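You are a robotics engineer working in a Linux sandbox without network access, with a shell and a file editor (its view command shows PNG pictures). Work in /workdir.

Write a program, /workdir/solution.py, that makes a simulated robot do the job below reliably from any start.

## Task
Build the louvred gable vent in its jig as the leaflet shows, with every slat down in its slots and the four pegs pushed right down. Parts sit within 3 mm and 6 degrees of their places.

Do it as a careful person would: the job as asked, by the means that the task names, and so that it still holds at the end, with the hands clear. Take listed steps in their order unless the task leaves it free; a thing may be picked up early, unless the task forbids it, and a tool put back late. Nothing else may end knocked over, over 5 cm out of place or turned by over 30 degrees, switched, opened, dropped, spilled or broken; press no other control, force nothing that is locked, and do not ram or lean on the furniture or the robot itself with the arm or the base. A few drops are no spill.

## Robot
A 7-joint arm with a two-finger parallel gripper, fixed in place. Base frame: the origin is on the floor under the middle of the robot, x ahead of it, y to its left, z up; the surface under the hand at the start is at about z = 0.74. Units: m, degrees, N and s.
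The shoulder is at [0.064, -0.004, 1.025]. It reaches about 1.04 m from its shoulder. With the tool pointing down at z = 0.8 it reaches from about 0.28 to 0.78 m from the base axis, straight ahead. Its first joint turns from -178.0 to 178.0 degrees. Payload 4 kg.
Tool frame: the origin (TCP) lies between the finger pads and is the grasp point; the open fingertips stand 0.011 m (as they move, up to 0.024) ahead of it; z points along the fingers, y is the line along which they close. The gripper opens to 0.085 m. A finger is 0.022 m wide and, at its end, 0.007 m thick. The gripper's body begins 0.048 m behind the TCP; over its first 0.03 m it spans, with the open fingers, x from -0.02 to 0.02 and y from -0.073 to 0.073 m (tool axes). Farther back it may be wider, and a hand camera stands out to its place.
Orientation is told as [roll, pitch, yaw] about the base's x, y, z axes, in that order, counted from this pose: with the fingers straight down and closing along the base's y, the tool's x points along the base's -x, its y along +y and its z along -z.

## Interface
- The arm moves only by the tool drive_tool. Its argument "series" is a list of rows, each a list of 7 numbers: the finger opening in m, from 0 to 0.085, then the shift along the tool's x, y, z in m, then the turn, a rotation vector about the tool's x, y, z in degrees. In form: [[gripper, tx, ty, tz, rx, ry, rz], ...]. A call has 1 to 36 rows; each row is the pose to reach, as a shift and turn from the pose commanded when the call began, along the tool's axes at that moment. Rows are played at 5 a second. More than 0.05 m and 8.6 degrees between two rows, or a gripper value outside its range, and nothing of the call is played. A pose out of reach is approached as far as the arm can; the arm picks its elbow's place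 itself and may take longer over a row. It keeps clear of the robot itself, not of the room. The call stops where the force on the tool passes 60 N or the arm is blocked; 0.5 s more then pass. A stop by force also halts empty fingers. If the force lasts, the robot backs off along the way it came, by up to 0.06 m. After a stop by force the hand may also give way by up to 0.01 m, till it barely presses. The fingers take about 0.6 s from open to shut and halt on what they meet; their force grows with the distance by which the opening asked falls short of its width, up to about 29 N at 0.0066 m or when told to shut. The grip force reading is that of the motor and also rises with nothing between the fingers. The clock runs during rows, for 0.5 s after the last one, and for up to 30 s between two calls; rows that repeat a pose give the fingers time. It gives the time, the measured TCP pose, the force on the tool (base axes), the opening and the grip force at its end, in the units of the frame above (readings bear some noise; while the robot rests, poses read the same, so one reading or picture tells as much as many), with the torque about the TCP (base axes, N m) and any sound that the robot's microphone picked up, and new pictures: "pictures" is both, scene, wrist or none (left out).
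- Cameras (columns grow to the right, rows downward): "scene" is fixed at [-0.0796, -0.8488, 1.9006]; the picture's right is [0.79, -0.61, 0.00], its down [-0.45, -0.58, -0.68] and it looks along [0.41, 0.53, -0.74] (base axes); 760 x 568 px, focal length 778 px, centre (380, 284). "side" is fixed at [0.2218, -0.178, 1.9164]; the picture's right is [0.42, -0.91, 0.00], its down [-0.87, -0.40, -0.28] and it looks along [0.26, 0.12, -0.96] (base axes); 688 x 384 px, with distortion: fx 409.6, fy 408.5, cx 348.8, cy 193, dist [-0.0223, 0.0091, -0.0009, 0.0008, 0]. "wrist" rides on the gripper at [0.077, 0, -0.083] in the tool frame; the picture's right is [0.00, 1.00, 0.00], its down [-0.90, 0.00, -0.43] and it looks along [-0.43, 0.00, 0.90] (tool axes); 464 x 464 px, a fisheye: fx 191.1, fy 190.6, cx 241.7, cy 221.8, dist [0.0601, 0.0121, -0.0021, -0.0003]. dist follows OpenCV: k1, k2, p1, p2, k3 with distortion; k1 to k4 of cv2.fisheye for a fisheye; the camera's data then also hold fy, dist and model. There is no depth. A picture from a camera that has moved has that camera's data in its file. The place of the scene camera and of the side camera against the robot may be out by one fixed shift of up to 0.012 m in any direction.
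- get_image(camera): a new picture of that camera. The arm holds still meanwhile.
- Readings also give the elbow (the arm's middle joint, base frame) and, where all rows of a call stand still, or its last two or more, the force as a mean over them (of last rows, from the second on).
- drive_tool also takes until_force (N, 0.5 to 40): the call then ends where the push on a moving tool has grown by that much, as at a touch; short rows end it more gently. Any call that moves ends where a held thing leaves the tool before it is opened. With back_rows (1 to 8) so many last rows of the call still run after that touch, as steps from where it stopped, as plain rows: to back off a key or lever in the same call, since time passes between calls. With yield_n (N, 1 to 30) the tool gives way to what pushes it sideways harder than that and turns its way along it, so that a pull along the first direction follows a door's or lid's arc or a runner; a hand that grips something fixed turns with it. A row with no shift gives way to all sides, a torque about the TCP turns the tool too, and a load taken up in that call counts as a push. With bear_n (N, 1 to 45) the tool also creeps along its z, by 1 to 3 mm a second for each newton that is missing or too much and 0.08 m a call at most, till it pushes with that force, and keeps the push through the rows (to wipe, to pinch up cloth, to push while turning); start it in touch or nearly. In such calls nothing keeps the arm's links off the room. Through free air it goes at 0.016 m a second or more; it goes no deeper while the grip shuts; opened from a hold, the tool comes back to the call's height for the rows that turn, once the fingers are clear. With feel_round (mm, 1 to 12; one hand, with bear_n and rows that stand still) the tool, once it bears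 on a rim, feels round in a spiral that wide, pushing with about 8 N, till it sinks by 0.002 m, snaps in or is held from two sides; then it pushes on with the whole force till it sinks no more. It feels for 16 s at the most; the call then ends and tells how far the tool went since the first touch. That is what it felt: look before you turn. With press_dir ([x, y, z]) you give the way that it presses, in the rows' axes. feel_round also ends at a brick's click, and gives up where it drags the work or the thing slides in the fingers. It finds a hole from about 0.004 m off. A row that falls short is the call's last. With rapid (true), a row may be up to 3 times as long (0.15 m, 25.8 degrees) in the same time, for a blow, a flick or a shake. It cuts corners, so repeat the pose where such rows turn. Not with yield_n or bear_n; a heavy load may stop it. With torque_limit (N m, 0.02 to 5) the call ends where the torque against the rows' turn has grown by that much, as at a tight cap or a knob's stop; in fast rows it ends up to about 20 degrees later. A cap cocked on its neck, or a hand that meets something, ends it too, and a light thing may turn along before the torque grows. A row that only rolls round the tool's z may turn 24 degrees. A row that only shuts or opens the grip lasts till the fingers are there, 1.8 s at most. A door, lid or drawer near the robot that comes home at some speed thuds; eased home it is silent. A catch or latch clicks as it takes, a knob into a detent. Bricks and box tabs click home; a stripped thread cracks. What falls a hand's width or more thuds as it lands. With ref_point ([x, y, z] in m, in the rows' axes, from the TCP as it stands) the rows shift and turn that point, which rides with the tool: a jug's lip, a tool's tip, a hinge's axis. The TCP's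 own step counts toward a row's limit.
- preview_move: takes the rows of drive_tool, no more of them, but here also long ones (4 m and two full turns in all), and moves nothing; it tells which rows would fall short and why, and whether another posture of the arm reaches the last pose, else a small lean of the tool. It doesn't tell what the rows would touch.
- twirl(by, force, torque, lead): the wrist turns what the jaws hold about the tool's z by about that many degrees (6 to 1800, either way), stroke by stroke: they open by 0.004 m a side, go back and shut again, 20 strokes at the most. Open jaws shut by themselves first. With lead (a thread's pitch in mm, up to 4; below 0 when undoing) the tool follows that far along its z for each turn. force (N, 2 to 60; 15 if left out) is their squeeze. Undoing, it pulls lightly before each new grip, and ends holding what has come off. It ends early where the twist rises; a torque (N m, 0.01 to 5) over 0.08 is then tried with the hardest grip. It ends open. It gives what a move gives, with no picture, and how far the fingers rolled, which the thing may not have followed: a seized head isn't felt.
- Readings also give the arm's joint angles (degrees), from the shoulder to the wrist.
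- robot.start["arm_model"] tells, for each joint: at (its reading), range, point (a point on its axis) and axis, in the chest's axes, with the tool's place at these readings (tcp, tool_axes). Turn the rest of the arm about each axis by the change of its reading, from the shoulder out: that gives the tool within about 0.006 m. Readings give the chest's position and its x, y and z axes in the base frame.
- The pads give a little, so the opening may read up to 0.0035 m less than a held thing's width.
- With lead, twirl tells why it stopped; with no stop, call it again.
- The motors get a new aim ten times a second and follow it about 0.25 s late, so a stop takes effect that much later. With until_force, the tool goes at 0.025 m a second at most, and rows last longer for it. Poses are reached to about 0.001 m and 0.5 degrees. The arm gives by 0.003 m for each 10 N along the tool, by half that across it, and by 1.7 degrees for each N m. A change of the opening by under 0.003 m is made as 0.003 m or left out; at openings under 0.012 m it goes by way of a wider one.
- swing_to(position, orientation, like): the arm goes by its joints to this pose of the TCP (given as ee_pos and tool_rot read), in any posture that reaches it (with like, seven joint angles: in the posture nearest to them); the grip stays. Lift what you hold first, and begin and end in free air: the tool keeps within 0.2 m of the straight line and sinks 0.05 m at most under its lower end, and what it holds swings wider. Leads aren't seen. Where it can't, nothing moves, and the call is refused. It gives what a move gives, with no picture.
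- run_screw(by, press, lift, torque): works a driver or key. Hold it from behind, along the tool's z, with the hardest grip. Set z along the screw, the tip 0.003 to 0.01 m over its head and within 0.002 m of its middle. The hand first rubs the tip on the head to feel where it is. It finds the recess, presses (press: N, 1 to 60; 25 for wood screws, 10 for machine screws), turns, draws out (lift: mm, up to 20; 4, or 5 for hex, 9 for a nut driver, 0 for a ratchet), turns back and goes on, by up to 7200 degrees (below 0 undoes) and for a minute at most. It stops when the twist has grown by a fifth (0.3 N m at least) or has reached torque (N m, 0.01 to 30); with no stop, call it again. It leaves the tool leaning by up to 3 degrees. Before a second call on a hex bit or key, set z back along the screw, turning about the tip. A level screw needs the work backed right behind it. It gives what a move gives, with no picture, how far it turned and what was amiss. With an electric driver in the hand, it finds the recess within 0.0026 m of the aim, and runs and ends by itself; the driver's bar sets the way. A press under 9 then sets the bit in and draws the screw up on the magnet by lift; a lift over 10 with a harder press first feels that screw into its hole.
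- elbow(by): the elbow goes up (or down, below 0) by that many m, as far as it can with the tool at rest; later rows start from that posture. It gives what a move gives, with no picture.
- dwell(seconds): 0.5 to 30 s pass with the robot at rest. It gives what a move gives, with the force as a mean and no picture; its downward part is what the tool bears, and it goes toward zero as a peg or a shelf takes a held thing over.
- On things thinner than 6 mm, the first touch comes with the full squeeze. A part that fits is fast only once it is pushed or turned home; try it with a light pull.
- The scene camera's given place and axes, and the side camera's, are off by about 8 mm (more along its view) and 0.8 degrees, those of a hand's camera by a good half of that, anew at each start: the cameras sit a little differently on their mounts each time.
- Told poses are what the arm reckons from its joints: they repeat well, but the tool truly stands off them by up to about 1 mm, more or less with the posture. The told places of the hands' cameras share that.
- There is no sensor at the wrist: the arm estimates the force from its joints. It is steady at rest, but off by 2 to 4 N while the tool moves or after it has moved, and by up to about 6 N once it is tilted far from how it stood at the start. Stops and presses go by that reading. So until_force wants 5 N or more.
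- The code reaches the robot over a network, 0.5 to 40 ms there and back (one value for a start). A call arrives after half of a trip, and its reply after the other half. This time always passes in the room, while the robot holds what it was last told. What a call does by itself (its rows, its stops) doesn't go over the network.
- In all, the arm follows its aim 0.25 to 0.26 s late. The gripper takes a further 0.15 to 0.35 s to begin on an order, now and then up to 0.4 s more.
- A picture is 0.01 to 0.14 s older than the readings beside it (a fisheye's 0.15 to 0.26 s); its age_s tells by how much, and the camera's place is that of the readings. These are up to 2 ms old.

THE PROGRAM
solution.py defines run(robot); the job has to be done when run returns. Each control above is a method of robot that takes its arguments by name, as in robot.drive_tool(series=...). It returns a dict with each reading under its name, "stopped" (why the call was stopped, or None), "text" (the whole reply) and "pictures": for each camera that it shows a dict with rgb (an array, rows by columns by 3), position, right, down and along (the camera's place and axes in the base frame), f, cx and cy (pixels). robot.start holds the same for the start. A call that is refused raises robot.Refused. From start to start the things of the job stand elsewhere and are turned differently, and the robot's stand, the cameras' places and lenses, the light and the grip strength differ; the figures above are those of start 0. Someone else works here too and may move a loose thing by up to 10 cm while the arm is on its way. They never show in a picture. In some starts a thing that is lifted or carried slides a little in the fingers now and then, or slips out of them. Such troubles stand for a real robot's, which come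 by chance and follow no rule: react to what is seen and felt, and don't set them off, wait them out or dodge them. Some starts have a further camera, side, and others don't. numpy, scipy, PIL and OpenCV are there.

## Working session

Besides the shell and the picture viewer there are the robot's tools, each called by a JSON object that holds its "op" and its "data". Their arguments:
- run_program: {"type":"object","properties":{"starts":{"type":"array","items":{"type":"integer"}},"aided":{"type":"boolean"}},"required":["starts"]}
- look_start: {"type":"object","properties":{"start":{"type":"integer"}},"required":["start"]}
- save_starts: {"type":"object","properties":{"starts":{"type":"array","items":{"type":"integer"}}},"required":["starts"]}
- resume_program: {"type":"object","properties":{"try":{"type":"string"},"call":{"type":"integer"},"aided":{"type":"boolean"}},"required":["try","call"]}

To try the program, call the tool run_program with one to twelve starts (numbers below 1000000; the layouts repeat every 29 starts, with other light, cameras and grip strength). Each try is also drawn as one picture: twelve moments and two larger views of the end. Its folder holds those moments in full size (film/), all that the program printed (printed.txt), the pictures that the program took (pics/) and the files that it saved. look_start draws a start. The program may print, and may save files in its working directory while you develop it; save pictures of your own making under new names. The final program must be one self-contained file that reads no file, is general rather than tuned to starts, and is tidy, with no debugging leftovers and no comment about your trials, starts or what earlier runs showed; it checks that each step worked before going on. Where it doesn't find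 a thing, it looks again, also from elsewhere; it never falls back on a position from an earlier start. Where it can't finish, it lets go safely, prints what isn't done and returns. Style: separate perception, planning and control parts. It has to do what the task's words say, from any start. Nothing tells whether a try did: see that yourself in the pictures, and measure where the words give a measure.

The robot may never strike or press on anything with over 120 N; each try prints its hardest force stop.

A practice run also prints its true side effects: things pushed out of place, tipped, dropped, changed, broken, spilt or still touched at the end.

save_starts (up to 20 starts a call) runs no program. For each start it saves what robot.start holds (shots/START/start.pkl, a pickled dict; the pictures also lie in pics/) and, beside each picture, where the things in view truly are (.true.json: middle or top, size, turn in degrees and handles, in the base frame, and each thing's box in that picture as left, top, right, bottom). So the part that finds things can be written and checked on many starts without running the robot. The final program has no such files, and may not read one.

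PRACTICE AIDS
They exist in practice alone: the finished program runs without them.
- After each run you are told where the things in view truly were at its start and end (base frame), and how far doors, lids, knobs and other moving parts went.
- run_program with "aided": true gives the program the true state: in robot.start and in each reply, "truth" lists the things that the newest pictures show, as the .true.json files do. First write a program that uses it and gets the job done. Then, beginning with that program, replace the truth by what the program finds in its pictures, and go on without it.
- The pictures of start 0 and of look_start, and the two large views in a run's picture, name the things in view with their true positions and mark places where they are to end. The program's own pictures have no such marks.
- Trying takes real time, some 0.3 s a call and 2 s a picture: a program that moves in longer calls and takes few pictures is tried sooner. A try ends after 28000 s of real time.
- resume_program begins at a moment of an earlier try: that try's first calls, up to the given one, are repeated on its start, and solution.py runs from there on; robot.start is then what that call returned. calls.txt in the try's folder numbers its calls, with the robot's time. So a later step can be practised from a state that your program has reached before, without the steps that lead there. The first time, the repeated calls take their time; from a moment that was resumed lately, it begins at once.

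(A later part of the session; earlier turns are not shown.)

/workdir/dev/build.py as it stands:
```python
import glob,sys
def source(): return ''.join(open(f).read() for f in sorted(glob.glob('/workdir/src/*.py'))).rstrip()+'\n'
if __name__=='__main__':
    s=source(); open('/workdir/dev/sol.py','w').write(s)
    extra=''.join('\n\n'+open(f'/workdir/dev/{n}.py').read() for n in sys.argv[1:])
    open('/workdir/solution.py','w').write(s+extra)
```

```bash
cd /workdir; cat src/30_planning.py src/35_plans.py
```

```text
# ----------------------------------------------------------------------------------------------
# Planning
# ----------------------------------------------------------------------------------------------

WIDE = 0.085            # the widest opening
RELEASE = 0.007         # how much the fingers open to let go of a part
PUSH_GAP = 0.006        # how far behind a part the fingers come down to push it


class Kinematics:
    """The arm's joints and poses, for postures with the elbow straight up."""

    def __init__(self, start):
        model, chest = start["arm_model"], np.array(start["chest position"])
        self.at, self.limits = np.array(model["at"]), np.array(model["range"])
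        self.points, self.axes = np.array(model["point"]) + chest, unit(np.array(model["axis"]))
        self.tool = pose_from_axes(np.array(model["tcp"]) + chest, *model["tool_axes"])
        links = self.links(np.zeros(7))
        upright = np.array([apply(link, point) for link, point in zip(links, self.points)])
        self.upright_tool = links[-1] @ self.tool
        self.shoulder = np.array([*upright[0, :2], upright[1, 2]])
        self.upper_arm, self.forearm = upright[3, 2] - upright[1, 2], upright[5, 2] - upright[3, 2]
        self.hand, self.offset = self.upright_tool[2, 3] - upright[5, 2], upright[5, 1] - upright[0, 1]

    def links(self, joints):
        motions = [turn_about(axis * change, point)
                   for axis, point, change in zip(self.axes, self.points, joints - self.at)]
        return list(itertools.accumulate(motions, np.matmul))

    def pose(self, joints):
        return self.links(joints)[-1] @ self.tool

    def joints(self, pose):
        """The joint angles for a tool pose, or None if it isn't well within reach."""
        wrist = apply(pose, -self.hand * Z) - self.shoulder
        out = np.sqrt(max(wrist[0] ** 2 + wrist[1] ** 2 - self.offset ** 2, 1e-6))
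        bend = (out ** 2 + wrist[2] ** 2 - self.upper_arm ** 2 - self.forearm ** 2) / (2 * self.upper_arm * self.forearm)
        if abs(bend) >= 1:
            return None
        elbow = np.arccos(bend)
        swing = heading(wrist) - heading((out, self.offset))
        lean = np.degrees(np.arctan2(out, wrist[2])
                          - np.arctan2(self.forearm * np.sin(elbow), self.upper_arm + self.forearm * bend))
        rest = inverse(turn(swing * Z) @ turn((lean + np.degrees(elbow)) * Y)) @ pose @ inverse(self.upright_tool)
        fifth, sixth, seventh = Rotation.from_matrix(rest[:3, :3]).as_euler("ZYZ", degrees=True)
        joints = np.array([swing, lean, 0, np.degrees(elbow), -fifth, sixth, -seventh])
        room = np.minimum(joints - self.limits[:, 0], self.limits[:, 1] - joints)
        return joints if (room > (5, 5, 0, 3, 45, 5, 8)).all() and joints[3] > 15 and sixth > 10 else None

    def strain(self, pose):
        """How awkward a pose is for the arm: 0 if easy, infinite if out of reach."""
        joints = self.joints(pose)
        if joints is None:
            return np.inf
        return max(0, 30 - joints[3]) / 20 + max(0, 25 - joints[5]) / 15 + max(0, abs(joints[6]) - 140) / 25


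def hand_at(pose, opening):
    return Body(hand_shape(round(opening, 3)), pose)


def raised(pose, by):
    return shift(z=by) @ pose


def route(kinematics, start, goal, opening, load, obstacles, margin=0.02):
    """Tool poses that lead up from the start, over everything, and down to the goal; or None."""
    def movers(pose):
        return [hand_at(pose, opening)] + ([Body(load.shape, pose @ load.pose)] if load else [])

    def short_of(pose, height):
        return max(0.0, height - min(body.lowest for body in movers(pose)))

    def room(pose):
        return min(clearance(body, obstacles, margin) for body in movers(pose))

    def free(pose):
        return kinematics.joints(pose) is not None and room(pose) >= margin

    def free_leg(end, top):
        shares = np.linspace(0, 1, 3 + int(distance_between(end, top) / 0.015))[1:-1]
        needed = min(room(end) - 0.002, margin / 2)
        return all(room(blend(end, top, share)) > needed for share in shares)

    def lifted(pose, height):
        """The joints for the pose lifted to a height; drawn in, or else swung downwards, if that needs it."""
        inward = unit((kinematics.shoulder - pose[:3, 3]) * [1, 1, 0])
        for base in pose, turn_about(np.degrees(np.cross(Z, pose[:3, 2])), apply(pose, -0.2 * Z)) @ pose:
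            rise = short_of(base, height)
            for pull in np.arange(0, rise / 2 + 0.011, 0.005):
                joints = kinematics.joints(shift(*pull * inward + rise * Z) @ base)
                if joints is not None and free_leg(pose, kinematics.pose(joints)):
                    return joints
        return None

    for height in TABLE_Z + np.array([0.115, 0.15, 0.19, 0.24, 0.3, 0.36, 0.1, 0.085, 0.07, 0.05]):
        first, last = lifted(start, height), lifted(goal, height)
        if first is None or last is None:
            continue
        count = 2 + int(np.max(np.abs(last - first) / [2.5, 2.5, 5, 4, 6, 6, 6]))
        poses = [kinematics.pose(joints) for joints in np.linspace(first, last, count)]
        poses = [raised(pose, short_of(pose, height - 0.02)) for pose in poses]
        if all(free(pose) for pose in poses):
            return [pose for pose in poses if min(distance_between(pose, end) + angle_between(pose, end) * MM
                                                  for end in (start, goal)) > 0.004] + [goal]
    return None


def fingers_at(point, pitch, opening, corner=0.0):
    """The tool pose with the fingertips at a point, or with their lower corner there.

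    The fingers close along y. The camera is towards x, and they point that way by the pitch.
    """
    return shift(*point) @ turn(-pitch * Y) @ turn(180 * X) @ shift(corner * (pitch > 0), 0, -fingertip(opening))


def viewpoint(position, bearing, pitch=0.0):
    """The tool pose that puts the camera at a position, on the side of the tool given by a bearing."""
    attitude = turn(bearing * Z) @ turn(-pitch * Y) @ turn(180 * X)
    return shift(*position) @ attitude @ shift(*-CAMERA_MOUNT[:3, 3])


class Seat:
    """Where a part belongs: midway between two anchors on bodies that are already in the jig."""

    def __init__(self, label, shape, anchors, lips=(), secure=16, up=Z):
        self.label, self.shape, self.anchors, self.up = label, shape, anchors, up
        self.lips = np.multiply(lips, MM)       # how far out the part is where it may catch
        self.secure = secure * MM               # how far out it may be let go
        self.travel = max(self.lips, default=0.0)

    @property
    def pose(self):
        first, second = (apply(body.pose, np.multiply(point, MM)) for body, point in self.anchors)
        along = unit(second - first)
        across = unit(np.cross(self.up, along))
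        return pose_from_axes((first + second) / 2, along, across, np.cross(along, across))

    def backed_out(self, pose, by):
        return shift(*by * self.up) @ pose


class Parking(Seat):
    """A seat for a part that is to rest as a body rests, on the table or in its holder."""

    def __init__(self, body):
        lips = [(body.holder.highest - body.lowest) / MM] if body.holder else []
        super().__init__("parking place", body.shape, (), lips)
        self.body = body

    @property
    def pose(self):
        return self.body.pose


def seats(bench):
    """The seats in the leaflet's order; each is worked out once the parts before it are in."""
    jig, back = bench.jig, bench.seated[0]
    yield Seat("front jamb", FRONT_JAMB, [(jig, (x, -JAMB_Y, BOARD + 25)) for x in (-164, 164)], [13.7], 3.5)
    front = bench.seated[-1]
    for number, x in enumerate(SLOT_XS, 1):
        anchors = [(jamb, x * X + 1.5 * SLOT_UP) for jamb in (front, back)]
        yield Seat(f"slat {number}", SLAT, anchors, [62], 45, jig.pose[:3, :3] @ SLOT_UP)
    for number, x in enumerate((RAIL_X, -RAIL_X), 1):
        yield Seat(f"rail {number}", RAIL, [(jamb, x * X) for jamb in (front, back)], [50, 25], 3.5)
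    rails = bench.seated[-1], bench.seated[-2]
    for number, y in enumerate((JAMB_Y, -JAMB_Y), 1):
        yield Seat(f"cover strip {number}", STRIP, [(rail, (y, 0, 32.5)) for rail in rails])
    for number, (strip, x) in enumerate(itertools.product(bench.seated[-2:], (RAIL_X, -RAIL_X)), 1):
        yield Seat(f"peg {number}", PEG, [(strip, (x + step, 0, -15)) for step in (-1, 1)], [60], 45)


# Ways to hold each part: what they cost, the attitudes in which it rests, the best pitch of the tool,
# depths of the fingertips below its top and offsets along it (mm, the best first).
SIDES, OFFSETS = [ON_SIDE, inverse(ON_SIDE)], (0, -20, 20, -40, 40, -70, 70)
GRIPS = {FRONT_JAMB: [(0, [UPRIGHT, ABOUT], 20, (30, 22), OFFSETS),
                      (2, SIDES + [ABOUT @ side for side in SIDES], 35, (20, 14), OFFSETS),
                      (2, HALF_TURNS[2:], 35, (30, 22), OFFSETS)],
         RAIL: [(0, [UPRIGHT], 10, (20, 16, 13), OFFSETS[:5]),
                (2, SIDES, 35, (20, 14), OFFSETS[:5]),
                (2, HALF_TURNS[2:3], 35, (28, 20), OFFSETS[:5])],
         STRIP: [(0, [UPRIGHT], 5, (13.5,), (0, 30, -30, -60, 60)),
                 (2, [ON_SIDE], 35, (24, 16), OFFSETS)],
         SLAT: [(0, [UPRIGHT], 0, (20, 16), OFFSETS[:5]),
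                (2, [ON_SIDE], 0, (7,), OFFSETS[:5])],
         PEG: [(0, [UPRIGHT], 0, (17.5,), (0,)),
               (2, [ON_END], 50, (11,), (-25, -15)),
               (4, [ON_END, inverse(ON_END)], 20, (11,), (0, -20, 20))]}
SYMMETRIES = {FRONT_JAMB: HALF_TURNS[:1], RAIL: HALF_TURNS[:2], STRIP: HALF_TURNS, SLAT: HALF_TURNS,
              PEG: [turn(angle * Z) for angle in range(0, 360, 15)]}


class Hold(collections.namedtuple("Hold", "cost pose width out")):
    """A tool pose in a part's frame by which it can be held, with the shift that takes the fingers off it."""

    def clear_of(self, pose):
        """The tool pose just off a part at a pose."""
        return pose @ self.pose @ shift(*self.out)

    def bite(self, held):
        """How far the fingertips reach below the top of a part, as it now sits in the hand."""
        up = self.pose[:3, :3] @ unit(self.out)
        tips = apply(inverse(held.pose), [(x, 0, fingertip(self.width)) for x in (-0.011, 0.011)])
        return float(np.max(held.shape.corners @ up) - np.min(tips @ up))


Grasp = collections.namedtuple("Grasp", "cost hold taken opening seated short")
Move = collections.namedtuple("Move", "part grasp seat")
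Push = collections.namedtuple("Push", "part cost opening start way")


@functools.lru_cache(maxsize=None)
def holds(shape):
    """All holds of a shape, the best first."""
    found = []
    for extra, attitudes, best_pitch, depths, offsets in GRIPS[shape]:
        for attitude, pitch, depth, along in itertools.product(attitudes, range(0, 61, 5), depths, offsets):
            _, width, height = np.ptp(apply(attitude, shape.corners), axis=0)
            tips = (along * MM, 0, height / 2 - depth * MM + 0.0115 * np.sin(np.radians(pitch)))
            tool = fingers_at(tips, pitch, width)
            cost = extra + abs(pitch - best_pitch) / 25 + abs(along - offsets[0]) / 40 + (depths[0] - depth) / 8
            if abs(pitch - best_pitch) <= 45 and clearance(hand_at(tool, width + 0.01), [Body(shape, attitude)]) > 0.004:
                found.append(Hold(cost, inverse(attitude) @ tool, width, max(40, depth + 24) * MM * tool[2, :3]))
    return sorted(found, key=lambda hold: hold.cost)


def pose_cost(kinematics, pose, opening, obstacles, *ways):
    """How awkward and how tight it is for the hand to be at a pose, and to go some ways from it."""
    if pose[2, 2] > -0.25 or hand_at(pose, opening).lowest < TABLE_Z + 0.0005:
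        return np.inf
    poses = [pose] + [shift(*share * way) @ pose for way in ways for share in (1, 0.3)]
    strain, room = max(kinematics.strain(pose) for pose in poses), 0.006
    for pose in poses if strain < np.inf else ():
        room = clearance(hand_at(pose, opening), obstacles, room)
        if room < 0.001:
            return np.inf
    return strain + (0.006 - room) / 0.003


def cheapest(options, cost):
    """The cheapest of (extra cost, option) pairs, as (whole cost, option)."""
    best = np.inf, None
    for extra, option in sorted(options, key=lambda pair: pair[0]):
        if extra < best[0]:
            best = min(best, (extra + cost(*option), option), key=lambda pair: pair[0])
    return best


def plan_taking(kinematics, part, hold, obstacles):
    """How best to take a part by a hold, as (cost, (spin of the part, opening))."""
    def cost(spin, opening):
        pose = part.pose @ spin @ hold.pose
        return pose_cost(kinematics, pose, opening, obstacles, pose[:3, :3] @ hold.out)

    return cheapest([((0.01 - slack) * 100, (spin, hold.width + 2 * slack))
                     for spin in SYMMETRIES[part.shape] for slack in (0.01, 0.007, 0.004)], cost)


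def plan_seating(kinematics, seat, hold, obstacles):
    """How best to seat a part by a hold, as (cost, (spin of the part, how far short it is let go))."""
    def cost(spin, short):
        pose = seat.backed_out(goal @ spin @ hold.pose, short)
        return pose_cost(kinematics, pose, hold.width + RELEASE, obstacles,
                         (seat.travel + 0.025 - short) * seat.up, pose[:3, :3] @ hold.out)

    goal, shorts = seat.pose, (0, 0.01, 0.02, 0.03, 0.042) if seat.secure > 0.042 else (0,)
    return cheapest([(short * 50, (spin, short)) for spin in SYMMETRIES[seat.shape] for short in shorts], cost)


def plan_grasp(kinematics, part, seat, obstacles, choices=None, limit=np.inf):
    """The best grasp that serves both to take a part and to seat it; or None."""
    best = None
    for hold in holds(part.shape) if choices is None else choices:
        if hold.cost >= limit:
            break
        take, taken = plan_taking(kinematics, part, hold, obstacles)
        if hold.cost + take < limit:
            put, seated = plan_seating(kinematics, seat, hold, obstacles)
            if hold.cost + take + put < limit and route(
                    kinematics, raised(part.pose @ taken[0] @ hold.pose, 0.03),
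                    seat.backed_out(seat.pose @ seated[0] @ hold.pose, seat.travel + 0.025),
                    hold.width, Body(part.shape, inverse(hold.pose)), obstacles):
                best = Grasp(hold.cost + take + put, hold, *taken, *seated)
                limit = best.cost
    return best


def usable_holds(plan, kinematics, target, obstacles):
    """The holds for which there is a plan to take a part, or to seat one."""
    return [hold for hold in holds(target.shape) if plan(kinematics, target, hold, obstacles)[0] < np.inf]


def plan_direct(kinematics, bench, parts, seat):
    """The best move that brings one of some parts into a seat; or None."""
    moves = [Move(part, plan_grasp(kinematics, part, seat, bench.bodies(part)), seat) for part in parts]
    return min((move for move in moves if move.grasp), key=lambda move: move.grasp.cost, default=None)


def parking_places(bench, part):
    """Bodies that rest as a part might be parked, on spots that other parts have left."""
    attitudes = [ON_END] if part.shape is PEG else [ON_END, inverse(ON_END)]
    bodies = [resting(part.shape, turn(bearing * Z) @ attitude, x=along)
              for along in (0, -80, 80) for bearing in range(0, 360, 45) for attitude in attitudes]
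    places = [place for spot in bench.vacated if part.shape is not PEG for place in placed([resting(part.shape)], spot.footing)]
    places += [place for spot in bench.vacated[:3] for place in placed(bodies, spot.footing)]
    return [place for place in places if clearance(place, bench.bodies(part)) > 0.015]


def plan_parking(kinematics, bench, part, wanted, seat):
    """A move that parks a part, so that then the wanted one, which may be the same, can go to a seat; or None."""
    rest, best, limit = bench.bodies(part, wanted), None, np.inf
    for_taking = usable_holds(plan_taking, kinematics, part, bench.bodies(part))
    for_seating = for_taking and usable_holds(plan_seating, kinematics, seat, rest)
    for place in parking_places(bench, part):
        first = plan_grasp(kinematics, part, Parking(place), bench.bodies(part), for_taking, limit)
        after = (place, seat, rest) if part is wanted else (wanted, seat, rest + [place])
        second = first and plan_grasp(kinematics, *after, for_seating, limit - first.cost)
        if second and route(kinematics, first.hold.clear_of(place.pose @ first.seated),
                            second.hold.clear_of(after[0].pose @ second.taken), second.opening, None, rest + [place]):
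            best, limit = Move(part, first, Parking(place)), first.cost + second.cost - 0.5
    return best


def plan_stroke(kinematics, part, way, obstacles):
    """The easiest push with the fingertips that shifts a part a way along the table; or None."""
    frame, pushes = shift(*part.centre[:2], part.lowest) @ turn(heading(-way) * Z), []
    breadth = np.ptp(apply(inverse(frame) @ part.pose, part.shape.corners)[:, 1])
    spread = float(np.clip(breadth - 0.03, 0, WIDE))
    stances = [(bearing, 0, opening) for bearing in (0, 180) for opening in (spread, 0)] + [(90, 0, 0), (-90, 0, 0)]
    if part.highest - part.lowest < 0.02:
        stances += [(bearing, pitch, spread) for bearing in (0, 180) for pitch in (25, 35, 45, 55)]
    for bearing, pitch, opening in stances:
        start = frame @ turn(bearing * Z) @ fingers_at((0, 0, 0.003), pitch, opening, 0.0115)
        while clearance(hand_at(start, opening), [part]) < PUSH_GAP:
            start = shift(*-0.002 * unit(way)) @ start
        cost = pose_cost(kinematics, start, opening, obstacles, 0.05 * Z, way, 0.8 * way, 0.55 * way)
        pushes.append(Push(part, cost + pitch / 50 + (opening < spread) + 20 * np.linalg.norm(way), opening, start, way))
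    return min((push for push in pushes if push.cost < np.inf), key=lambda push: push.cost, default=None)


def plan_push(kinematics, bench, part, seat):
    """A push that brings a lying part to where it is easier to take for a seat; or None."""
    def awkwardness(body):
        usable = usable_holds(plan_taking, kinematics, body, obstacles)
        grasp = plan_grasp(kinematics, body, seat, obstacles, usable)
        return grasp.cost if grasp else 8 + 20 / len(usable) if usable else np.inf

    obstacles, best, limit = bench.bodies(part), None, np.inf
    along, present = unit(part.pose[:3, np.argmax(part.shape.size)] * [1, 1, 0]), awkwardness(part)
    for direction in along, -along, np.cross(Z, along), np.cross(along, Z):
        costs = [present]
        for length in np.arange(0.02, 0.26, 0.02):
            moved = Body(part.shape, shift(*length * direction) @ part.pose)
            push = plan_stroke(kinematics, part, length * direction, obstacles)
            if not push or push.cost > limit or clearance(moved, obstacles) < -0.002 or not bench.is_table(moved.centre):
                break
            costs.append(awkwardness(moved))
            if max(costs[-2:]) < min(present, limit - push.cost):
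                best, limit = push, push.cost + max(costs[-2:])
    return best


def plans_for(kinematics, bench, seat):
    """Moves and pushes that lead towards filling a seat, or None for each that fails; the best first."""
    parts = bench.parts(seat.shape)
    for some in [part for part in parts if part.astray], [part for part in parts if not part.astray]:
        yield plan_direct(kinematics, bench, some, seat)
        yield from (plan_parking(kinematics, bench, part, part, seat) for part in some)
    yield from (plan_push(kinematics, bench, part, seat) for part in parts if part.highest - part.lowest < 0.06)
    for wanted, part in itertools.product(parts, bench.parts(RAIL) + bench.parts(STRIP)):
        if part is not wanted and clearance(part, [wanted], 0.2) < 0.15:
            yield plan_parking(kinematics, bench, part, wanted, seat)


def plan_press(kinematics, seat, obstacles, tool):
    """The tool pose, turned little from a given one, with shut fingertips on a seated part; or None."""
    tops = [seat.pose @ spin @ fingers_at(seat.shape.high * Z, pitch, 0.0, 0.01)
            for spin in SYMMETRIES[seat.shape] for pitch in range(0, 46, 5)]
    options = [(angle_between(top, tool) / 60 + (1 + top[:3, 2] @ seat.up) * 10, (top,))
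               for top in tops if top[:3, 2] @ seat.up < 0]
    cost, option = cheapest(options, lambda top: pose_cost(kinematics, top, 0.0, obstacles, 0.06 * seat.up))
    return option[0] if cost < np.inf else None


def plan_view(kinematics, position, bearing=None):
    """An easy tool pose with the camera near a position, leaning outwards as far as needed; or None."""
    outward = unit((position - kinematics.shoulder) * [1, 1, 0])
    options = []
    for pitch, back, swing in itertools.product((0, 10, 20, 30), (0, 0.04, 0.08, 0.14, -0.05), (0, -20, 20, -45, 45)):
        facing = swing + (heading(outward) if bearing is None else bearing)
        pose = viewpoint(position - back * outward, facing, pitch)
        options.append((2 * kinematics.strain(pose) + pitch / 30 + abs(back) / 0.05 + abs(swing) / 30, pose))
    cost, pose = min(options, key=lambda option: option[0])
    return pose if cost < np.inf else None


def wiggle(seat, goal, start, end, reach=0.0012):
    """Tool poses that work a part inwards from one depth to another, shaking it to all sides."""
    frame, poses = seat.pose, []
    spin = 0 if seat.shape is PEG else 0.7 * np.degrees(reach / seat.shape.high[0])
    for row, share in enumerate(np.linspace(0, 1, 34)):
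        size = min(1, 3 * share, 8 * (1 - share))
        x, y, angle = size * np.sin(row * np.array([0.55, 0.95, 0.7]))
        offset = frame @ shift(reach * x, reach * y) @ turn(spin * angle * Z) @ inverse(frame)
        poses.append(seat.backed_out(offset @ goal, start + share * (end - start)))
    return poses
```

```bash
cd /workdir; cat src/40_control.py; ls dev; cat dev/x_dev.py dev/x_fall.py dev/x_drop.py 2>/dev/null; cat dev/rep.sh; ls runs 2>/dev/null || ls
```

```text
# ----------------------------------------------------------------------------------------------
# Control
# ----------------------------------------------------------------------------------------------

class Trouble(Exception):
    """A step didn't work out."""


class Slipped(Trouble):
    """The held part has left the fingers."""


class Arm:
    """Moves the tool through poses in the base frame, and takes pictures."""

    def __init__(self, robot):
        self.robot, self.kinematics, self.eye = robot, Kinematics(robot.start), Eye()
        self.reading = robot.start
        self.aim = self.pose        # the commanded pose, from which rows count
        self.grip = min(WIDE, self.reading["opening"])
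        self.holding = 0.0          # the width of what is held

    @property
    def pose(self):
        return tool_pose(self.reading)

    @property
    def opening(self):
        return self.reading["opening"]

    def play(self, poses, touching=False, **options):
        """Plays poses as rows of one call; tells whether all of them were reached."""
        start, length = self.aim, distance_between(self.aim, poses[-1])
        steps = [inverse(start) @ pose for pose in poses]
        rows = [[float(v) for v in (self.grip, *step[:3, 3], *rotation_vector(step))] for step in steps]
        self.reading = self.robot.drive_tool(series=rows, **options)
        miss = (poses[-1] - self.pose)[:3, 3]
        arrived = not self.reading["stopped"] and (touching or np.linalg.norm(miss) < 0.004 + length / 50)
        if not arrived:
            way = [blend(a, b, share) for a, b in zip([start] + poses, poses) for share in np.linspace(0, 1, 11)]
            nearest = min(way, key=lambda pose: distance_between(pose, self.pose))
            self.aim = nearest if distance_between(nearest, self.pose) < 0.003 else self.pose
        elif touching or length < 0.001:
            self.aim = poses[-1]
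        else:       # after a short move a miss is mostly scatter, after a long one it is drift
            self.aim = shift(*miss * 0.6 / (1 + (length / 0.08) ** 2)) @ self.pose
        if self.opening < self.holding - 0.0035:
            self.holding = 0.0
            raise Slipped("it slipped out of the fingers")
        return arrived

    def follow(self, poses, step=0.035, swing=7.0, **options):
        """Goes through poses in straight lines, at most a step and a swing in each row."""
        rows, last = [], self.aim
        for pose in poses:
            count = 1 + int(max(distance_between(last, pose) / step, angle_between(last, pose) / swing))
            rows += [blend(last, pose, (k + 1) / count) for k in range(count)]
            last = pose
        while rows:
            part = list(itertools.takewhile(lambda pose: angle_between(self.aim, pose) < 150, rows[:36]))
            rows = rows[len(part):]
            if not self.play(part, **options):
                return False
        return True

    def swing(self, pose):
        """Goes to a pose by the joints, into the posture with the elbow up."""
        self.reading = self.robot.swing_to(position=[float(v) for v in pose[:3, 3]],
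                                           orientation=[float(v) for v in tool_angles(pose)],
                                           like=[float(v) for v in self.kinematics.joints(pose)])
        self.aim = self.pose

        if abs(opening - self.grip) > 0.001:
            self.grip, self.holding = opening, 0.0
            self.play([self.aim] * 3)

    def look(self):
        """A view from where the arm stands, once it is at rest."""
        self.play([self.aim], pictures="wrist")
        return View(self.reading["pictures"]["wrist"], self.opening, self.eye)


__pycache__
build.py
cal19.pkl
cal3.pkl
cal7.pkl
cam0.py
ed.py
falls.py
found
geo.py
kin.py
mont.py
plan.py
rep.sh
show.py
sol.py
src_v1
src_v2
src_v3
sv.py
t1.py
t10.py
t11.py
t12.py
t13.py
t14.py
t15.py
t16.py
t17.py
t2.py
t20.py
t21.py
t22.py
t23.py
t24.py
t25.py
t26.py
t27.py
t28.py
t29.py
t3.py
t30.py
t31.py
t32.py
t33.py
t34.py
t35.py
t36.py
t37.py
t38.py
t39.py
t4.py
t40.py
t41.py
t42.py
t43.py
t44.py
t45.py
t5.py
t50.py
t51.py
t52.py
t53.py
t54.py
t55.py
t56.py
t6.py
t7.py
t8.py
t9.py
tr.py
viz.py
x_base.py
x_dev.py
x_drop.py
x_fall.py
x_falls.py
x_land.py
x_look.py
x_peg.py
x_survey.py
import pickle, traceback, time
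np.set_printoptions(suppress=True, precision=2, linewidth=200)
_log = open('notes.txt', 'w'); _calls = [0]; _views = []; _last = {}
def pp(T): return f'[{T[0,3]*1000:.1f} {T[1,3]*1000:.1f} {T[2,3]*1000:.1f} h{heading(T[:3,0]):.2f} t{np.degrees(np.arccos(np.clip(T[2,2],-1,1))):.2f}]'
def pv(T): return '[%.1f %.1f %.1f | %.2f %.2f %.2f]' % (*T[:3,3]*1000, *rotation_vector(T))
def note(*a):
    print(f'c{_calls[0]} v{len(_views)-1}', *[('%.3g' % x if isinstance(x, (float, np.floating)) else x) for x in a], file=_log, flush=True)
class Spy:
    def __init__(self, robot): self.robot, self.start, self.Refused, self.f = robot, robot.start, robot.Refused, open('trace.txt', 'w')
    def __getattr__(self, name):
        def call(**k):
            r = getattr(self.robot, name)(**k); _calls[0] += 1
            print(_calls[0], name, {a: (np.round(b[-1], 4).tolist(), len(b)) if a == 'series' else b for a, b in k.items()}, '->', r['text'].replace('\n', '; ')[:900], file=self.f, flush=True)
            return r
        return call
def wrap(owner, name):
    def deco(f):
        old = globals()[name] if owner is None else getattr(owner, name)
        new = lambda *a, **k: f(old, *a, **k)
        if owner is None: globals()[name] = new
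        else: setattr(owner, name, new)
    return deco
_builder = []
@wrap(Arm, 'look')
def _(old, self):
    v = old(self); b = _builder[0]
    rec = dict(pic=self.reading['pictures']['wrist'], opening=self.opening, eye=self.eye.pose, cast=self.eye.cast, call=_calls[0], truth=self.reading.get('truth'),
               bodies=[(x.shape.name, x.pose, x.held) for x in b.bench.bodies() + ([b.held] if b.held else [])])
    pickle.dump(rec, open(f'view{len(_views):03d}.pkl', 'wb')); _views.append(0)
    return v
@wrap(Builder, '__init__')
def _(old, self, robot): old(self, Spy(robot)); _builder.append(self)
@wrap(None, 'edge_support')
def _(old, *a, **k): _last['s'] = old(*a, **k); return _last['s']
@wrap(Trouble, '__init__')
def _(old, self, *a): old(self, *a); note('TROUBLE', *a, '|', _builder[0].arm.reading.get('stopped'))
@wrap(Bench, 'find_jig')
def _(old, self, views, close, frame, eye):
    r = old(self, views, close, frame, eye); note('jig', r, r and pp(self.jig.pose), r and credit(close, [self.jig, self.seated[0]], []), (eye.pose - CAMERA_MOUNT)[:3, 3] / MM); return r
@wrap(Bench, 'confirm')
def _(old, self, views, body):
    p = body.pose; r = old(self, views, body); note('  confirm', body.shape.name, len(views), _last['s'], pv(inverse(p) @ body.pose) if r else 'NO'); return r
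@wrap(None, 'find_group')
def _(old, views, group, *a):
    r = old(views, group, *a); note('  find_group', group[0].shape.name, len(group), r[0], r[1] and pp(r[1][0].pose)); return r
@wrap(None, 'find_part')
def _(old, views, part, *a):
    r = old(views, part, *a)
    if part.pose[0, 3]: note('  find_part', part.shape.name, r[0], r[1] and pp(r[1][0].pose), 'last', pp(part.pose))
    return r
@wrap(Builder, 'take')
def _(old, self, part, g, seat):
    note(seat.label, part.shape.name, pp(part.pose), 'cost', g.cost, 'hold', pv(g.hold.pose), g.opening, g.short); old(self, part, g, seat)
    note('  held', self.arm.opening, pv(g.hold.pose @ self.held.pose))
@wrap(Builder, 'push')
def _(old, self, part, o, a, w): note('PUSH', part.shape.name, pp(part.pose), o, pp(a), w / MM); old(self, part, o, a, w); note('  pushed', pp(part.pose))
@wrap(Builder, 'park')
def _(old, self, parking, *a): note('PARK', pp(parking.pose), pv(parking.pose)); old(self, parking, *a)
@wrap(Builder, 'work_towards')
def _(old, self, seat):
    t = time.process_time(); r = old(self, seat)
    if not r: note('  interim move', time.process_time() - t)
    return r
@wrap(Builder, 'aim')
def _(old, self, seat, spin):
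    p = self.held.pose; r = old(self, seat, spin); note('  aim', _last['s'], pv(inverse(p) @ self.held.pose), 'bite', self.grasp.hold.bite(self.held) / MM); return r
@wrap(Builder, 'insert')
def _(old, self, *a): r = old(self, *a); note('  down', r / MM, self.arm.reading['force']); return r
@wrap(Builder, 'press')
def _(old, self, *a): r = old(self, *a); note('  pressed', r / MM); return r
@wrap(Bench, 'sight')
def _(old, self, view, part, spread):
    p = part.pose; r = old(self, view, part, spread)
    if not part.held: note('  seated', r, pv(inverse(p) @ part.pose))
    return r
@wrap(None, 'run')
def _(old, robot):
    try: old(robot)
    except Exception: note(traceback.format_exc()); print(traceback.format_exc().splitlines()[-1])
    import resource; note('end', _builder[0].arm.reading['clock'], time.process_time(), 'MB', resource.getrusage(resource.RUSAGE_SELF).ru_maxrss // 1024)
# practice only: lets parts fall on their way, and records where they land
_drop = {'row': None}
_rng = [None]
@wrap(Arm, 'play')
def _(old, self, poses, touching=False, **options):
    k = _drop['row']
    if k is None or options or not self.holding or len(poses) < 2:
        return old(self, poses, touching, **options)
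    _drop['row'] = None
    k = min(k, len(poses) - 1); start = self.aim
    rows = []
    for i, pose in enumerate(poses[:k + 1]):
        step = inverse(start) @ pose
        rows.append([float(v) for v in (self.grip if i < k - 2 else min(WIDE, self.holding + 0.005), *step[:3, 3], *rotation_vector(step))])
    self.reading = self.robot.drive_tool(series=rows); self.aim = self.pose; self.holding = 0.0
    old(self, [self.aim] * 3); note('DROPPED at row', k, pp(self.pose))
    raise Slipped('dropped for practice')
@wrap(Builder, '__init__')
def _(old, self, robot):
    old(self, robot); _rng[0] = np.random.default_rng(int(abs(robot.start['pictures']['scene']['rgb'].astype(int).sum())))
def _arm_drop(): _drop['row'] = int(min(18, 3 + _rng[0].exponential(4)))
# practice only: one drop for each kind of part
_todo = {}
@wrap(Builder, 'take')
def _(old, self, part, g, seat):
    if not _todo:
        r = _rng[0]
        _todo.update({k: 1 for k in ('front jamb', f'slat {r.integers(1, 7)}', f'rail {r.integers(1, 3)}', f'cover strip {r.integers(1, 3)}', f'peg {r.integers(1, 5)}')})
    old(self, part, g, seat)
    if _todo.get(seat.label): _todo[seat.label] = 0; _arm_drop()
@wrap(Builder, 'install')
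def _(old, self, seat):
    t = time.process_time()
    try: old(self, seat)
    finally:
        if seat.label in _todo: note('== after drop', seat.label, time.process_time() - t)
cd /workdir/runs; for d in $1*; do echo "== $d $(cat $d/printed.txt)"; grep -E "TROUBLE|PUSH|PARK|end |find_part|DROPPED|Trace" $d/notes.txt | grep -v "for practice" | sed 's/ last .*//; s/; the commanded.*//; s/\(PARK [^]]*\]\).*/\1/' | cut -c1-130 | head -${2:-30}; done
003_start0
004_start0
005_start0
006_start19
006_start3
006_start7
007_start3
008_start3
009_start3
009_start7
010_start7
011_start100
011_start101
011_start102
011_start103
011_start104
011_start105
011_start107
011_start108
011_start109
011_start110
011_start111
011_start112
012_start100
012_start102
012_start104
012_start105
012_start112
012_start113
012_start114
012_start115
012_start116
012_start117
012_start118
012_start119
013_start120
013_start121
013_start122
013_start123
013_start124
013_start125
013_start126
013_start129
013_start130
013_start135
013_start142
013_start146
014_start201
014_start202
014_start203
014_start204
014_start205
014_start206
014_start207
014_start208
014_start209
014_start210
014_start211
014_start212
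015_start100
015_start101
015_start102
015_start103
015_start104
015_start105
015_start107
015_start108
015_start109
015_start110
016_start238
016_start240
016_start251
016_start258
017_start100
017_start101
017_start102
017_start103
018_start100
018_start103
018_start104
018_start107
018_start109
018_start110
```

```bash
cd /workdir/dev; python3 build.py; cat show.py | head -60; cat ed.py; cd ../runs/018_start110; grep -n "rail 2" notes.txt | head -3; sed -n '/rail 1/,$p' notes.txt | cut -c1-170 | head -70
```

```text
from viz import *
import sys
run,sc,n,over=sys.argv[1],float(sys.argv[2]),int(sys.argv[3]),int(sys.argv[4]); ims=[]
for k in map(int,sys.argv[5:]):
    v,B=load(run,k); im=draw(v,B if over else [],sc,330); cv2.putText(im,str(k),(5,25),0,0.8,(0,255,255),2); ims.append(im)
save(ims,n)
def sub(f,a,b):
    f='/workdir/src/'+f; s=open(f).read(); assert s.count(a)==1,(f,a,s.count(a)); open(f,'w').write(s.replace(a,b))
90:c238 v66   confirm rail 2 0.983 [-0.0 0.2 -0.0 | 0.00 0.00 0.03]
96:c254 v70 rail 2 rail [484.8 175.1 765.0 h-55.82 t0.00] cost 0 hold [-4.0 0.0 29.9 | 179.32 -0.00 15.69] 0.044 0
98:c260 v72   confirm rail 2 0.972 [-0.0 0.1 -0.1 | -0.00 0.00 0.05]
c31 v14   find_group rail 1 0.766 [733.1 193.5 765.1 h22.63 t0.00]
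c31 v14   find_group cover strip 1 0.929 [823.6 -4.6 747.5 h39.55 t0.00]
c31 v14   find_group rail 1 0.939 [484.8 175.1 765.0 h-55.82 t0.00]
c31 v14 front jamb front jamb [224.4 372.3 765.0 h132.73 t0.00] cost 0.43 hold [-9.8 0.0 20.9 | 175.73 -0.00 38.96] 0.044 0
c33 v15   confirm front jamb 1 0.932 [-0.0 -0.5 0.0 | 0.00 0.00 -0.11]
c36 v16   confirm front jamb 2 0.96 [-0.0 0.1 -0.0 | 0.00 0.00 0.07]
c40 v17   held 0.0241 [0.2 -0.2 0.5 | 0.07 -0.06 -0.11]
c42 v17 DROPPED at row 3 [232.2 365.7 936.0 h132.80 t155.00]
c42 v17 TROUBLE dropped for practice | None
c51 v21   confirm peg block 4 0.925 [-0.4 0.0 -0.1 | -0.00 -0.00 -0.07]
c51 v21   confirm peg 4 0.75 [0.2 -0.0 -0.0 | 0.60 0.18 0.00]
c51 v21   confirm peg 4 0.638 [0.0 -0.0 -0.0 | -0.08 -0.06 -0.00]
c51 v21   confirm peg 4 0.778 [0.2 0.1 -0.0 | 0.26 -0.62 -0.00]
c51 v21   confirm peg 4 0.664 [0.8 0.6 0.0 | 0.19 0.02 -0.00]
c51 v21   find_part front jamb 0.825 [225.7 368.8 764.9 h133.23 t0.00] last [224.7 372.5 765.0 h132.68 t0.00]
c51 v21 front jamb front jamb [225.7 368.8 764.9 h133.23 t0.00] cost 0 hold [-8.0 0.0 20.8 | 177.27 -0.00 31.26] 0.044 0
c53 v22   confirm front jamb 1 0.93 [-0.1 -0.2 0.0 | 0.00 0.00 -0.07]
c56 v23   confirm front jamb 2 0.961 [-0.0 -0.0 -0.0 | 0.00 0.00 0.04]
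c60 v24   held 0.0241 [-0.1 -0.2 -0.0 | 0.08 0.20 -0.17]
c63 v25   aim 0.957 [-0.3 0.0 0.2 | 0.11 -0.01 0.09] bite 30
c65 v26   aim 0.967 [-0.0 -0.0 0.2 | 0.03 0.08 0.02] bite 30.2
c68 v26   down 0.97 [-0.6, 1.1, 0.3]
c71 v27   seated 0.903 [0.1 -0.0 0.6 | 0.03 0.13 0.01]
c71 v27 == after drop front jamb 3.25
c71 v27 slat 1 slat [352.5 492.2 775.9 h22.81 t0.05] cost 0.3 hold [0.0 0.0 31.7 | 180.00 0.00 0.00] 0.022 0
c74 v28   confirm slat rack 1 0.78 [-0.0 0.1 -0.0 | 0.00 0.00 0.07]
c77 v29   confirm slat 2 0.8 [-0.5 -0.0 -0.1 | 0.00 0.01 -0.14]
c81 v30   held 0.0082 [0.3 -0.0 -0.6 | 0.00 -0.19 0.00]
c83 v30 DROPPED at row 10 [428.9 439.7 908.5 h33.40 t159.20]
c83 v30 TROUBLE dropped for practice | None
c92 v34   confirm slat 4 0.856 [0.2 0.1 -0.2 | 0.17 0.02 -0.02]
c92 v34   confirm slat 4 0.838 [0.4 0.2 -0.1 | -0.01 -0.00 0.11]
c92 v34   find_part slat 0.714 [372.9 456.1 763.7 h22.84 t127.60] last [352.0 492.1 775.8 h22.74 t0.05]
c92 v34 slat 1 slat [372.9 456.1 763.7 h22.84 t127.60] cost 4.7 hold [-50.0 0.0 34.3 | 175.73 -0.00 38.96] 0.022 0.042
c94 v35   confirm slat 1 0.756 [0.3 -0.2 0.2 | 2.30 -0.19 0.40]
c99 v36   confirm slat 2 0.806 [-0.1 -0.7 -0.3 | 0.41 0.22 -0.42]
c103 v37   held 0.0082 [0.0 0.0 0.5 | -0.00 -0.11 0.00]
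c106 v38   aim 0.669 [-0.0 -0.2 -0.0 | 0.11 -0.00 0.09] bite 20.2
c108 v39   aim 0.705 [-0.1 -0.1 -0.0 | 0.05 -0.00 0.08] bite 20.2
c111 v39   down 41.8 [0.7, 1.2, -1.1]
c117 v39   pressed -0.312
c117 v39 == after drop slat 1 14.9
c117 v39 slat 2 slat [338.4 525.5 775.6 h22.86 t0.23] cost 0.3 hold [0.0 0.0 31.7 | 180.00 0.00 0.00] 0.022 0
c120 v40   confirm slat rack 1 0.848 [-0.0 0.1 -0.1 | 0.00 -0.00 0.05]
c123 v41   confirm slat 2 0.84 [-0.6 -0.1 -0.1 | 0.00 0.02 -0.27]
c127 v42   held 0.0082 [1.3 0.0 0.2 | -0.00 -0.15 0.00]
c129 v43   aim 0.776 [0.2 -0.2 0.0 | 0.11 -0.00 -0.14] bite 20.3
c131 v44   aim 0.775 [0.1 -0.1 0.0 | 0.04 -0.00 -0.03] bite 20.3
c134 v44   down -1.78 [-0.3, -1.4, -0.2]
c140 v44   pressed -0.166
c140 v44 slat 3 slat [324.5 558.9 775.7 h22.99 t0.04] cost 0.3 hold [0.0 0.0 31.7 | 180.00 0.00 0.00] 0.022 0
c143 v45   confirm slat rack 1 0.868 [0.2 -0.3 -0.1 | 0.00 -0.00 -0.19]
c146 v46   confirm slat 2 0.659 [-0.4 -0.1 -0.1 | 0.00 0.02 -0.36]
c150 v47   held 0.0082 [0.5 -0.0 -0.5 | -0.00 -0.12 0.00]
c152 v48   aim 0.816 [-0.1 -0.2 0.0 | 0.12 -0.02 -0.14] bite 19.6
c154 v49   aim 0.816 [-0.0 -0.1 0.0 | 0.04 -0.01 0.01] bite 19.6
c157 v49   down -1.38 [0.6, -1.6, 0.3]
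c163 v49   pressed 0.334
c163 v49 slat 4 slat [310.4 591.4 775.7 h22.87 t0.05] cost 0.5 hold [-2.1 0.0 32.6 | 179.83 -0.00 7.85] 0.022 0
c166 v50   confirm slat rack 1 0.887 [-0.1 -0.1 -0.1 | 0.00 0.00 -0.04]
c169 v51   confirm slat 2 0.897 [-0.1 0.1 -0.1 | 0.00 0.02 -0.23]
c173 v52   held 0.0082 [0.0 0.0 0.1 | -0.00 -0.05 0.00]
c175 v53   aim 0.778 [0.1 -0.2 0.0 | 0.11 0.00 -0.11] bite 20
c177 v54   aim 0.778 [0.1 -0.1 0.0 | 0.03 -0.00 0.00] bite 20.1
c180 v54   down -1.73 [0.9, -1.3, 0.5]
c186 v54   pressed 0.328
c186 v54 slat 5 slat [296.5 624.6 775.5 h22.84 t0.07] cost 0.7 hold [-4.1 0.0 33.3 | 179.32 -0.00 15.69] 0.022 0
c189 v55   confirm slat rack 1 0.841 [-0.2 -0.4 -0.0 | 0.00 0.00 0.08]
c192 v56   confirm slat 2 0.856 [-0.2 0.1 -0.1 | -0.00 0.01 -0.23]
c196 v57   held 0.0082 [0.8 -0.0 -0.2 | -0.00 -0.06 0.00]
```

```bash
cd /workdir/runs/018_start110; sed -n '84,160p' notes.txt | cut -c1-170
```

```text
c221 v63   aim 0.68 [0.1 -0.0 0.0 | 0.01 0.01 0.01] bite 19.9
c223 v64   aim 0.678 [0.1 -0.0 0.0 | 0.01 0.01 0.05] bite 19.9
c226 v64   down -1.33 [-0.6, -2.0, -0.4]
c232 v64   pressed 0.571
c232 v64 rail 1 rail [733.1 193.5 765.1 h22.63 t0.00] cost 1.69 hold [-4.0 0.0 36.9 | 179.32 -0.00 15.69] 0.044 0
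c235 v65   confirm rail 1 0.974 [-0.1 -0.6 -0.0 | 0.00 0.00 -0.06]
c238 v66   confirm rail 2 0.983 [-0.0 0.2 -0.0 | 0.00 0.00 0.03]
c242 v67   held 0.0241 [0.2 -0.2 -0.3 | 0.07 0.27 -0.05]
c244 v68   aim 0.95 [-0.2 -0.0 0.7 | 0.03 0.71 0.04] bite 13.5
c246 v69   aim 0.948 [-0.0 -0.0 -0.1 | 0.03 -0.23 0.02] bite 13.4
c251 v69   down 0.177 [-0.2, 0.9, 0.3]
c254 v70   seated 0.952 [0.9 -0.5 -0.6 | 0.12 0.45 -0.13]
c254 v70 rail 2 rail [484.8 175.1 765.0 h-55.82 t0.00] cost 0 hold [-4.0 0.0 29.9 | 179.32 -0.00 15.69] 0.044 0
c257 v71   confirm rail 1 0.974 [-0.2 0.0 -0.1 | -0.00 0.00 -0.02]
c260 v72   confirm rail 2 0.972 [-0.0 0.1 -0.1 | -0.00 0.00 0.05]
c264 v73   held 0.0241 [0.2 -0.1 0.1 | 0.02 0.06 -0.01]
c266 v73 DROPPED at row 7 [484.5 270.1 908.4 h-22.50 t172.39]
c266 v73 TROUBLE dropped for practice | None
c275 v77   find_group rail 1 0.284 [488.0 210.6 765.1 h141.40 t0.00]
c275 v77   find_part rail 0.864 [487.8 204.7 752.0 h-40.38 t90.20] last [484.7 175.3 764.8 h-55.79 t0.00]
c275 v77 PUSH rail [487.8 204.7 752.0 h-40.38 t90.20] 0.0201 [396.4 282.4 766.4 h139.62 t180.00] [ 91.41 -77.74  -0.  ]
c277 v78   confirm rail 1 0.935 [0.1 -0.0 -0.0 | -0.00 0.04 -0.00]
c283 v78   pushed [575.0 130.6 752.0 h-40.34 t90.20]
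c283 v78   interim move 27
c292 v82   confirm rail 4 0.951 [-1.8 -0.0 0.6 | -0.00 -0.20 0.00]
c292 v82 rail 2 rail [573.3 131.3 751.9 h-40.55 t90.20] cost 2.91 hold [-32.9 -14.8 0.0 | -85.99 31.30 -31.30] 0.07 0
c294 v83   confirm rail 1 0.964 [0.1 -0.1 -0.1 | -0.00 -0.03 0.00]
c297 v84   confirm rail 2 0.95 [-0.1 -0.0 0.0 | 0.00 0.01 0.00]
c301 v85   held 0.05 [0.6 0.2 -0.1 | 0.01 -0.01 0.07]
c301 v85 PARK [279.0 313.7 840.6 h177.68 t90.00] [279.0 313.7 840.6 | -126.11 2.55 126.11]
c304 v86   aim 0.947 [0.3 0.2 -0.0 | 0.07 -0.02 -0.04] bite 19.3
c306 v87   aim 0.899 [0.1 0.1 0.0 | 0.00 0.01 -0.03] bite 19.2
c307 v87   down 0.313 [-2.6, -0.6, -3.0]
c309 v87   interim move 5.53
c309 v87 rail 2 rail [279.0 313.7 840.6 h177.68 t90.00] cost 0.2 hold [-6.0 0.0 30.5 | 178.46 -0.00 23.49] 0.044 0
c312 v88   confirm rail 1 0.698 NO
c312 v88 TROUBLE it is not where it was | None
c317 v90   confirm peg 2 0.43 [0.6 -0.3 -0.0 | 0.11 -0.28 -0.00]
c317 v90   confirm peg 2 0.323 NO
c317 v90   confirm rail 2 0.883 [-0.1 -0.2 0.7 | 1.24 -0.00 -0.00]
c317 v90   find_part peg 0.557 [240.5 428.6 828.6 h93.98 t142.28] last [234.7 448.1 790.4 h128.28 t0.81]
c317 v90 rail 2 rail [278.3 313.9 840.7 h146.09 t90.00] cost 0.2 hold [-6.0 0.0 30.5 | 178.46 -0.00 23.49] 0.044 0
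c320 v91   confirm rail 1 0.862 [-0.0 -2.2 1.0 | -4.36 -0.00 -0.00]
c324 v92   held 0.0241 [-0.3 -0.1 -0.1 | 0.02 0.36 -0.01]
c326 v93   aim 0.941 [0.1 -0.2 -2.0 | 0.12 -0.10 0.16] bite 17.8
c328 v94   aim 0.92 [0.5 -0.1 -1.1 | 0.06 -1.21 0.07] bite 16.5
c334 v94   down 15.6 [-1.9, -0.6, 6.5]
c336 v95   aim 0.946 [-0.8 -0.1 -1.0 | 0.36 4.76 0.39] bite 16.3
c342 v95   down 15.5 [1.4, 4.1, 3.0]
c344 v96   aim 0.88 [-0.3 -0.2 0.3 | 0.26 1.52 0.27] bite 16.9
c350 v96   down 16.9 [0.2, 1.1, 1.9]
c352 v97   aim 0.951 [1.6 -0.4 -3.0 | -0.34 -4.51 -0.47] bite 13
c360 v97   down 10.4 [-2.2, -2.0, 4.2]
c361 v97 TROUBLE it doesn't go in | None
c361 v97 PARK [277.4 316.2 840.7 h142.50 t90.00] [277.4 316.2 840.7 | 126.88 0.88 -126.88]
c362 v97 TROUBLE it slipped out of the fingers | stopped in row 12: the held thing left the tool; the commanded pose is now the measured one
c371 v101   confirm peg 4 0.747 [0.0 0.0 -0.0 | -0.51 -0.03 -0.00]
c371 v101   confirm peg 4 0.361 NO
c371 v101   find_group rail 1 0.334 [465.8 189.4 765.2 h166.55 t0.00]
c371 v101   find_part rail 0.552 [271.0 314.4 780.4 h78.80 t11.22] last [277.4 316.2 840.7 h142.50 t90.00]
c371 v101   find_part peg 0.366 [398.8 366.5 821.8 h86.41 t92.32] last [240.5 428.6 828.6 h93.98 t142.28]
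c385 v108   find_part peg 0.319 [241.6 433.3 825.7 h93.90 t141.95] last [240.5 428.6 828.6 h93.98 t142.28]
c399 v115   find_part peg 0.283 [239.5 435.1 822.7 h93.80 t141.72] last [240.5 428.6 828.6 h93.98 t142.28]
c399 v115 rail 2 rail [271.0 314.4 780.4 h78.80 t11.22] cost 0.626 hold [-4.0 0.0 29.9 | 179.32 -0.00 15.69] 0.044 0
c401 v116   confirm rail 1 0.974 [-0.1 0.4 -0.6 | 0.10 0.29 -0.03]
c404 v117   confirm rail 2 0.972 [-0.1 -0.0 0.0 | -0.02 -0.28 0.02]
c408 v118   held 0.0241 [0.4 -0.1 -0.4 | 0.05 0.03 -0.07]
c410 v119   aim 0.949 [0.2 -0.1 0.5 | -0.03 -1.99 -0.21] bite 19.6
c412 v120   aim 0.93 [-0.3 -0.0 -0.6 | 0.08 2.79 0.18] bite 19.6
c416 v120   down 30.6 [-1.1, 1.7, 6.0]
c418 v121   aim 0.938 [-3.4 -0.1 0.7 | -0.03 19.35 -0.04] bite 23.2
c424 v121   down 29.7 [-0.8, -0.7, 5.8]
c426 v122   aim 0.95 [-2.8 0.0 0.8 | 0.01 19.26 0.02] bite 26.1
c428 v122   down 49 [1.4, 1.8, 4.4]
c430 v123   aim 0.937 [-1.7 0.0 0.6 | 0.13 6.25 0.25] bite 27.2
c432 v123   down 59.3 [2.0, 2.7, 9.4]
c433 v123 TROUBLE it doesn't go in | None
```

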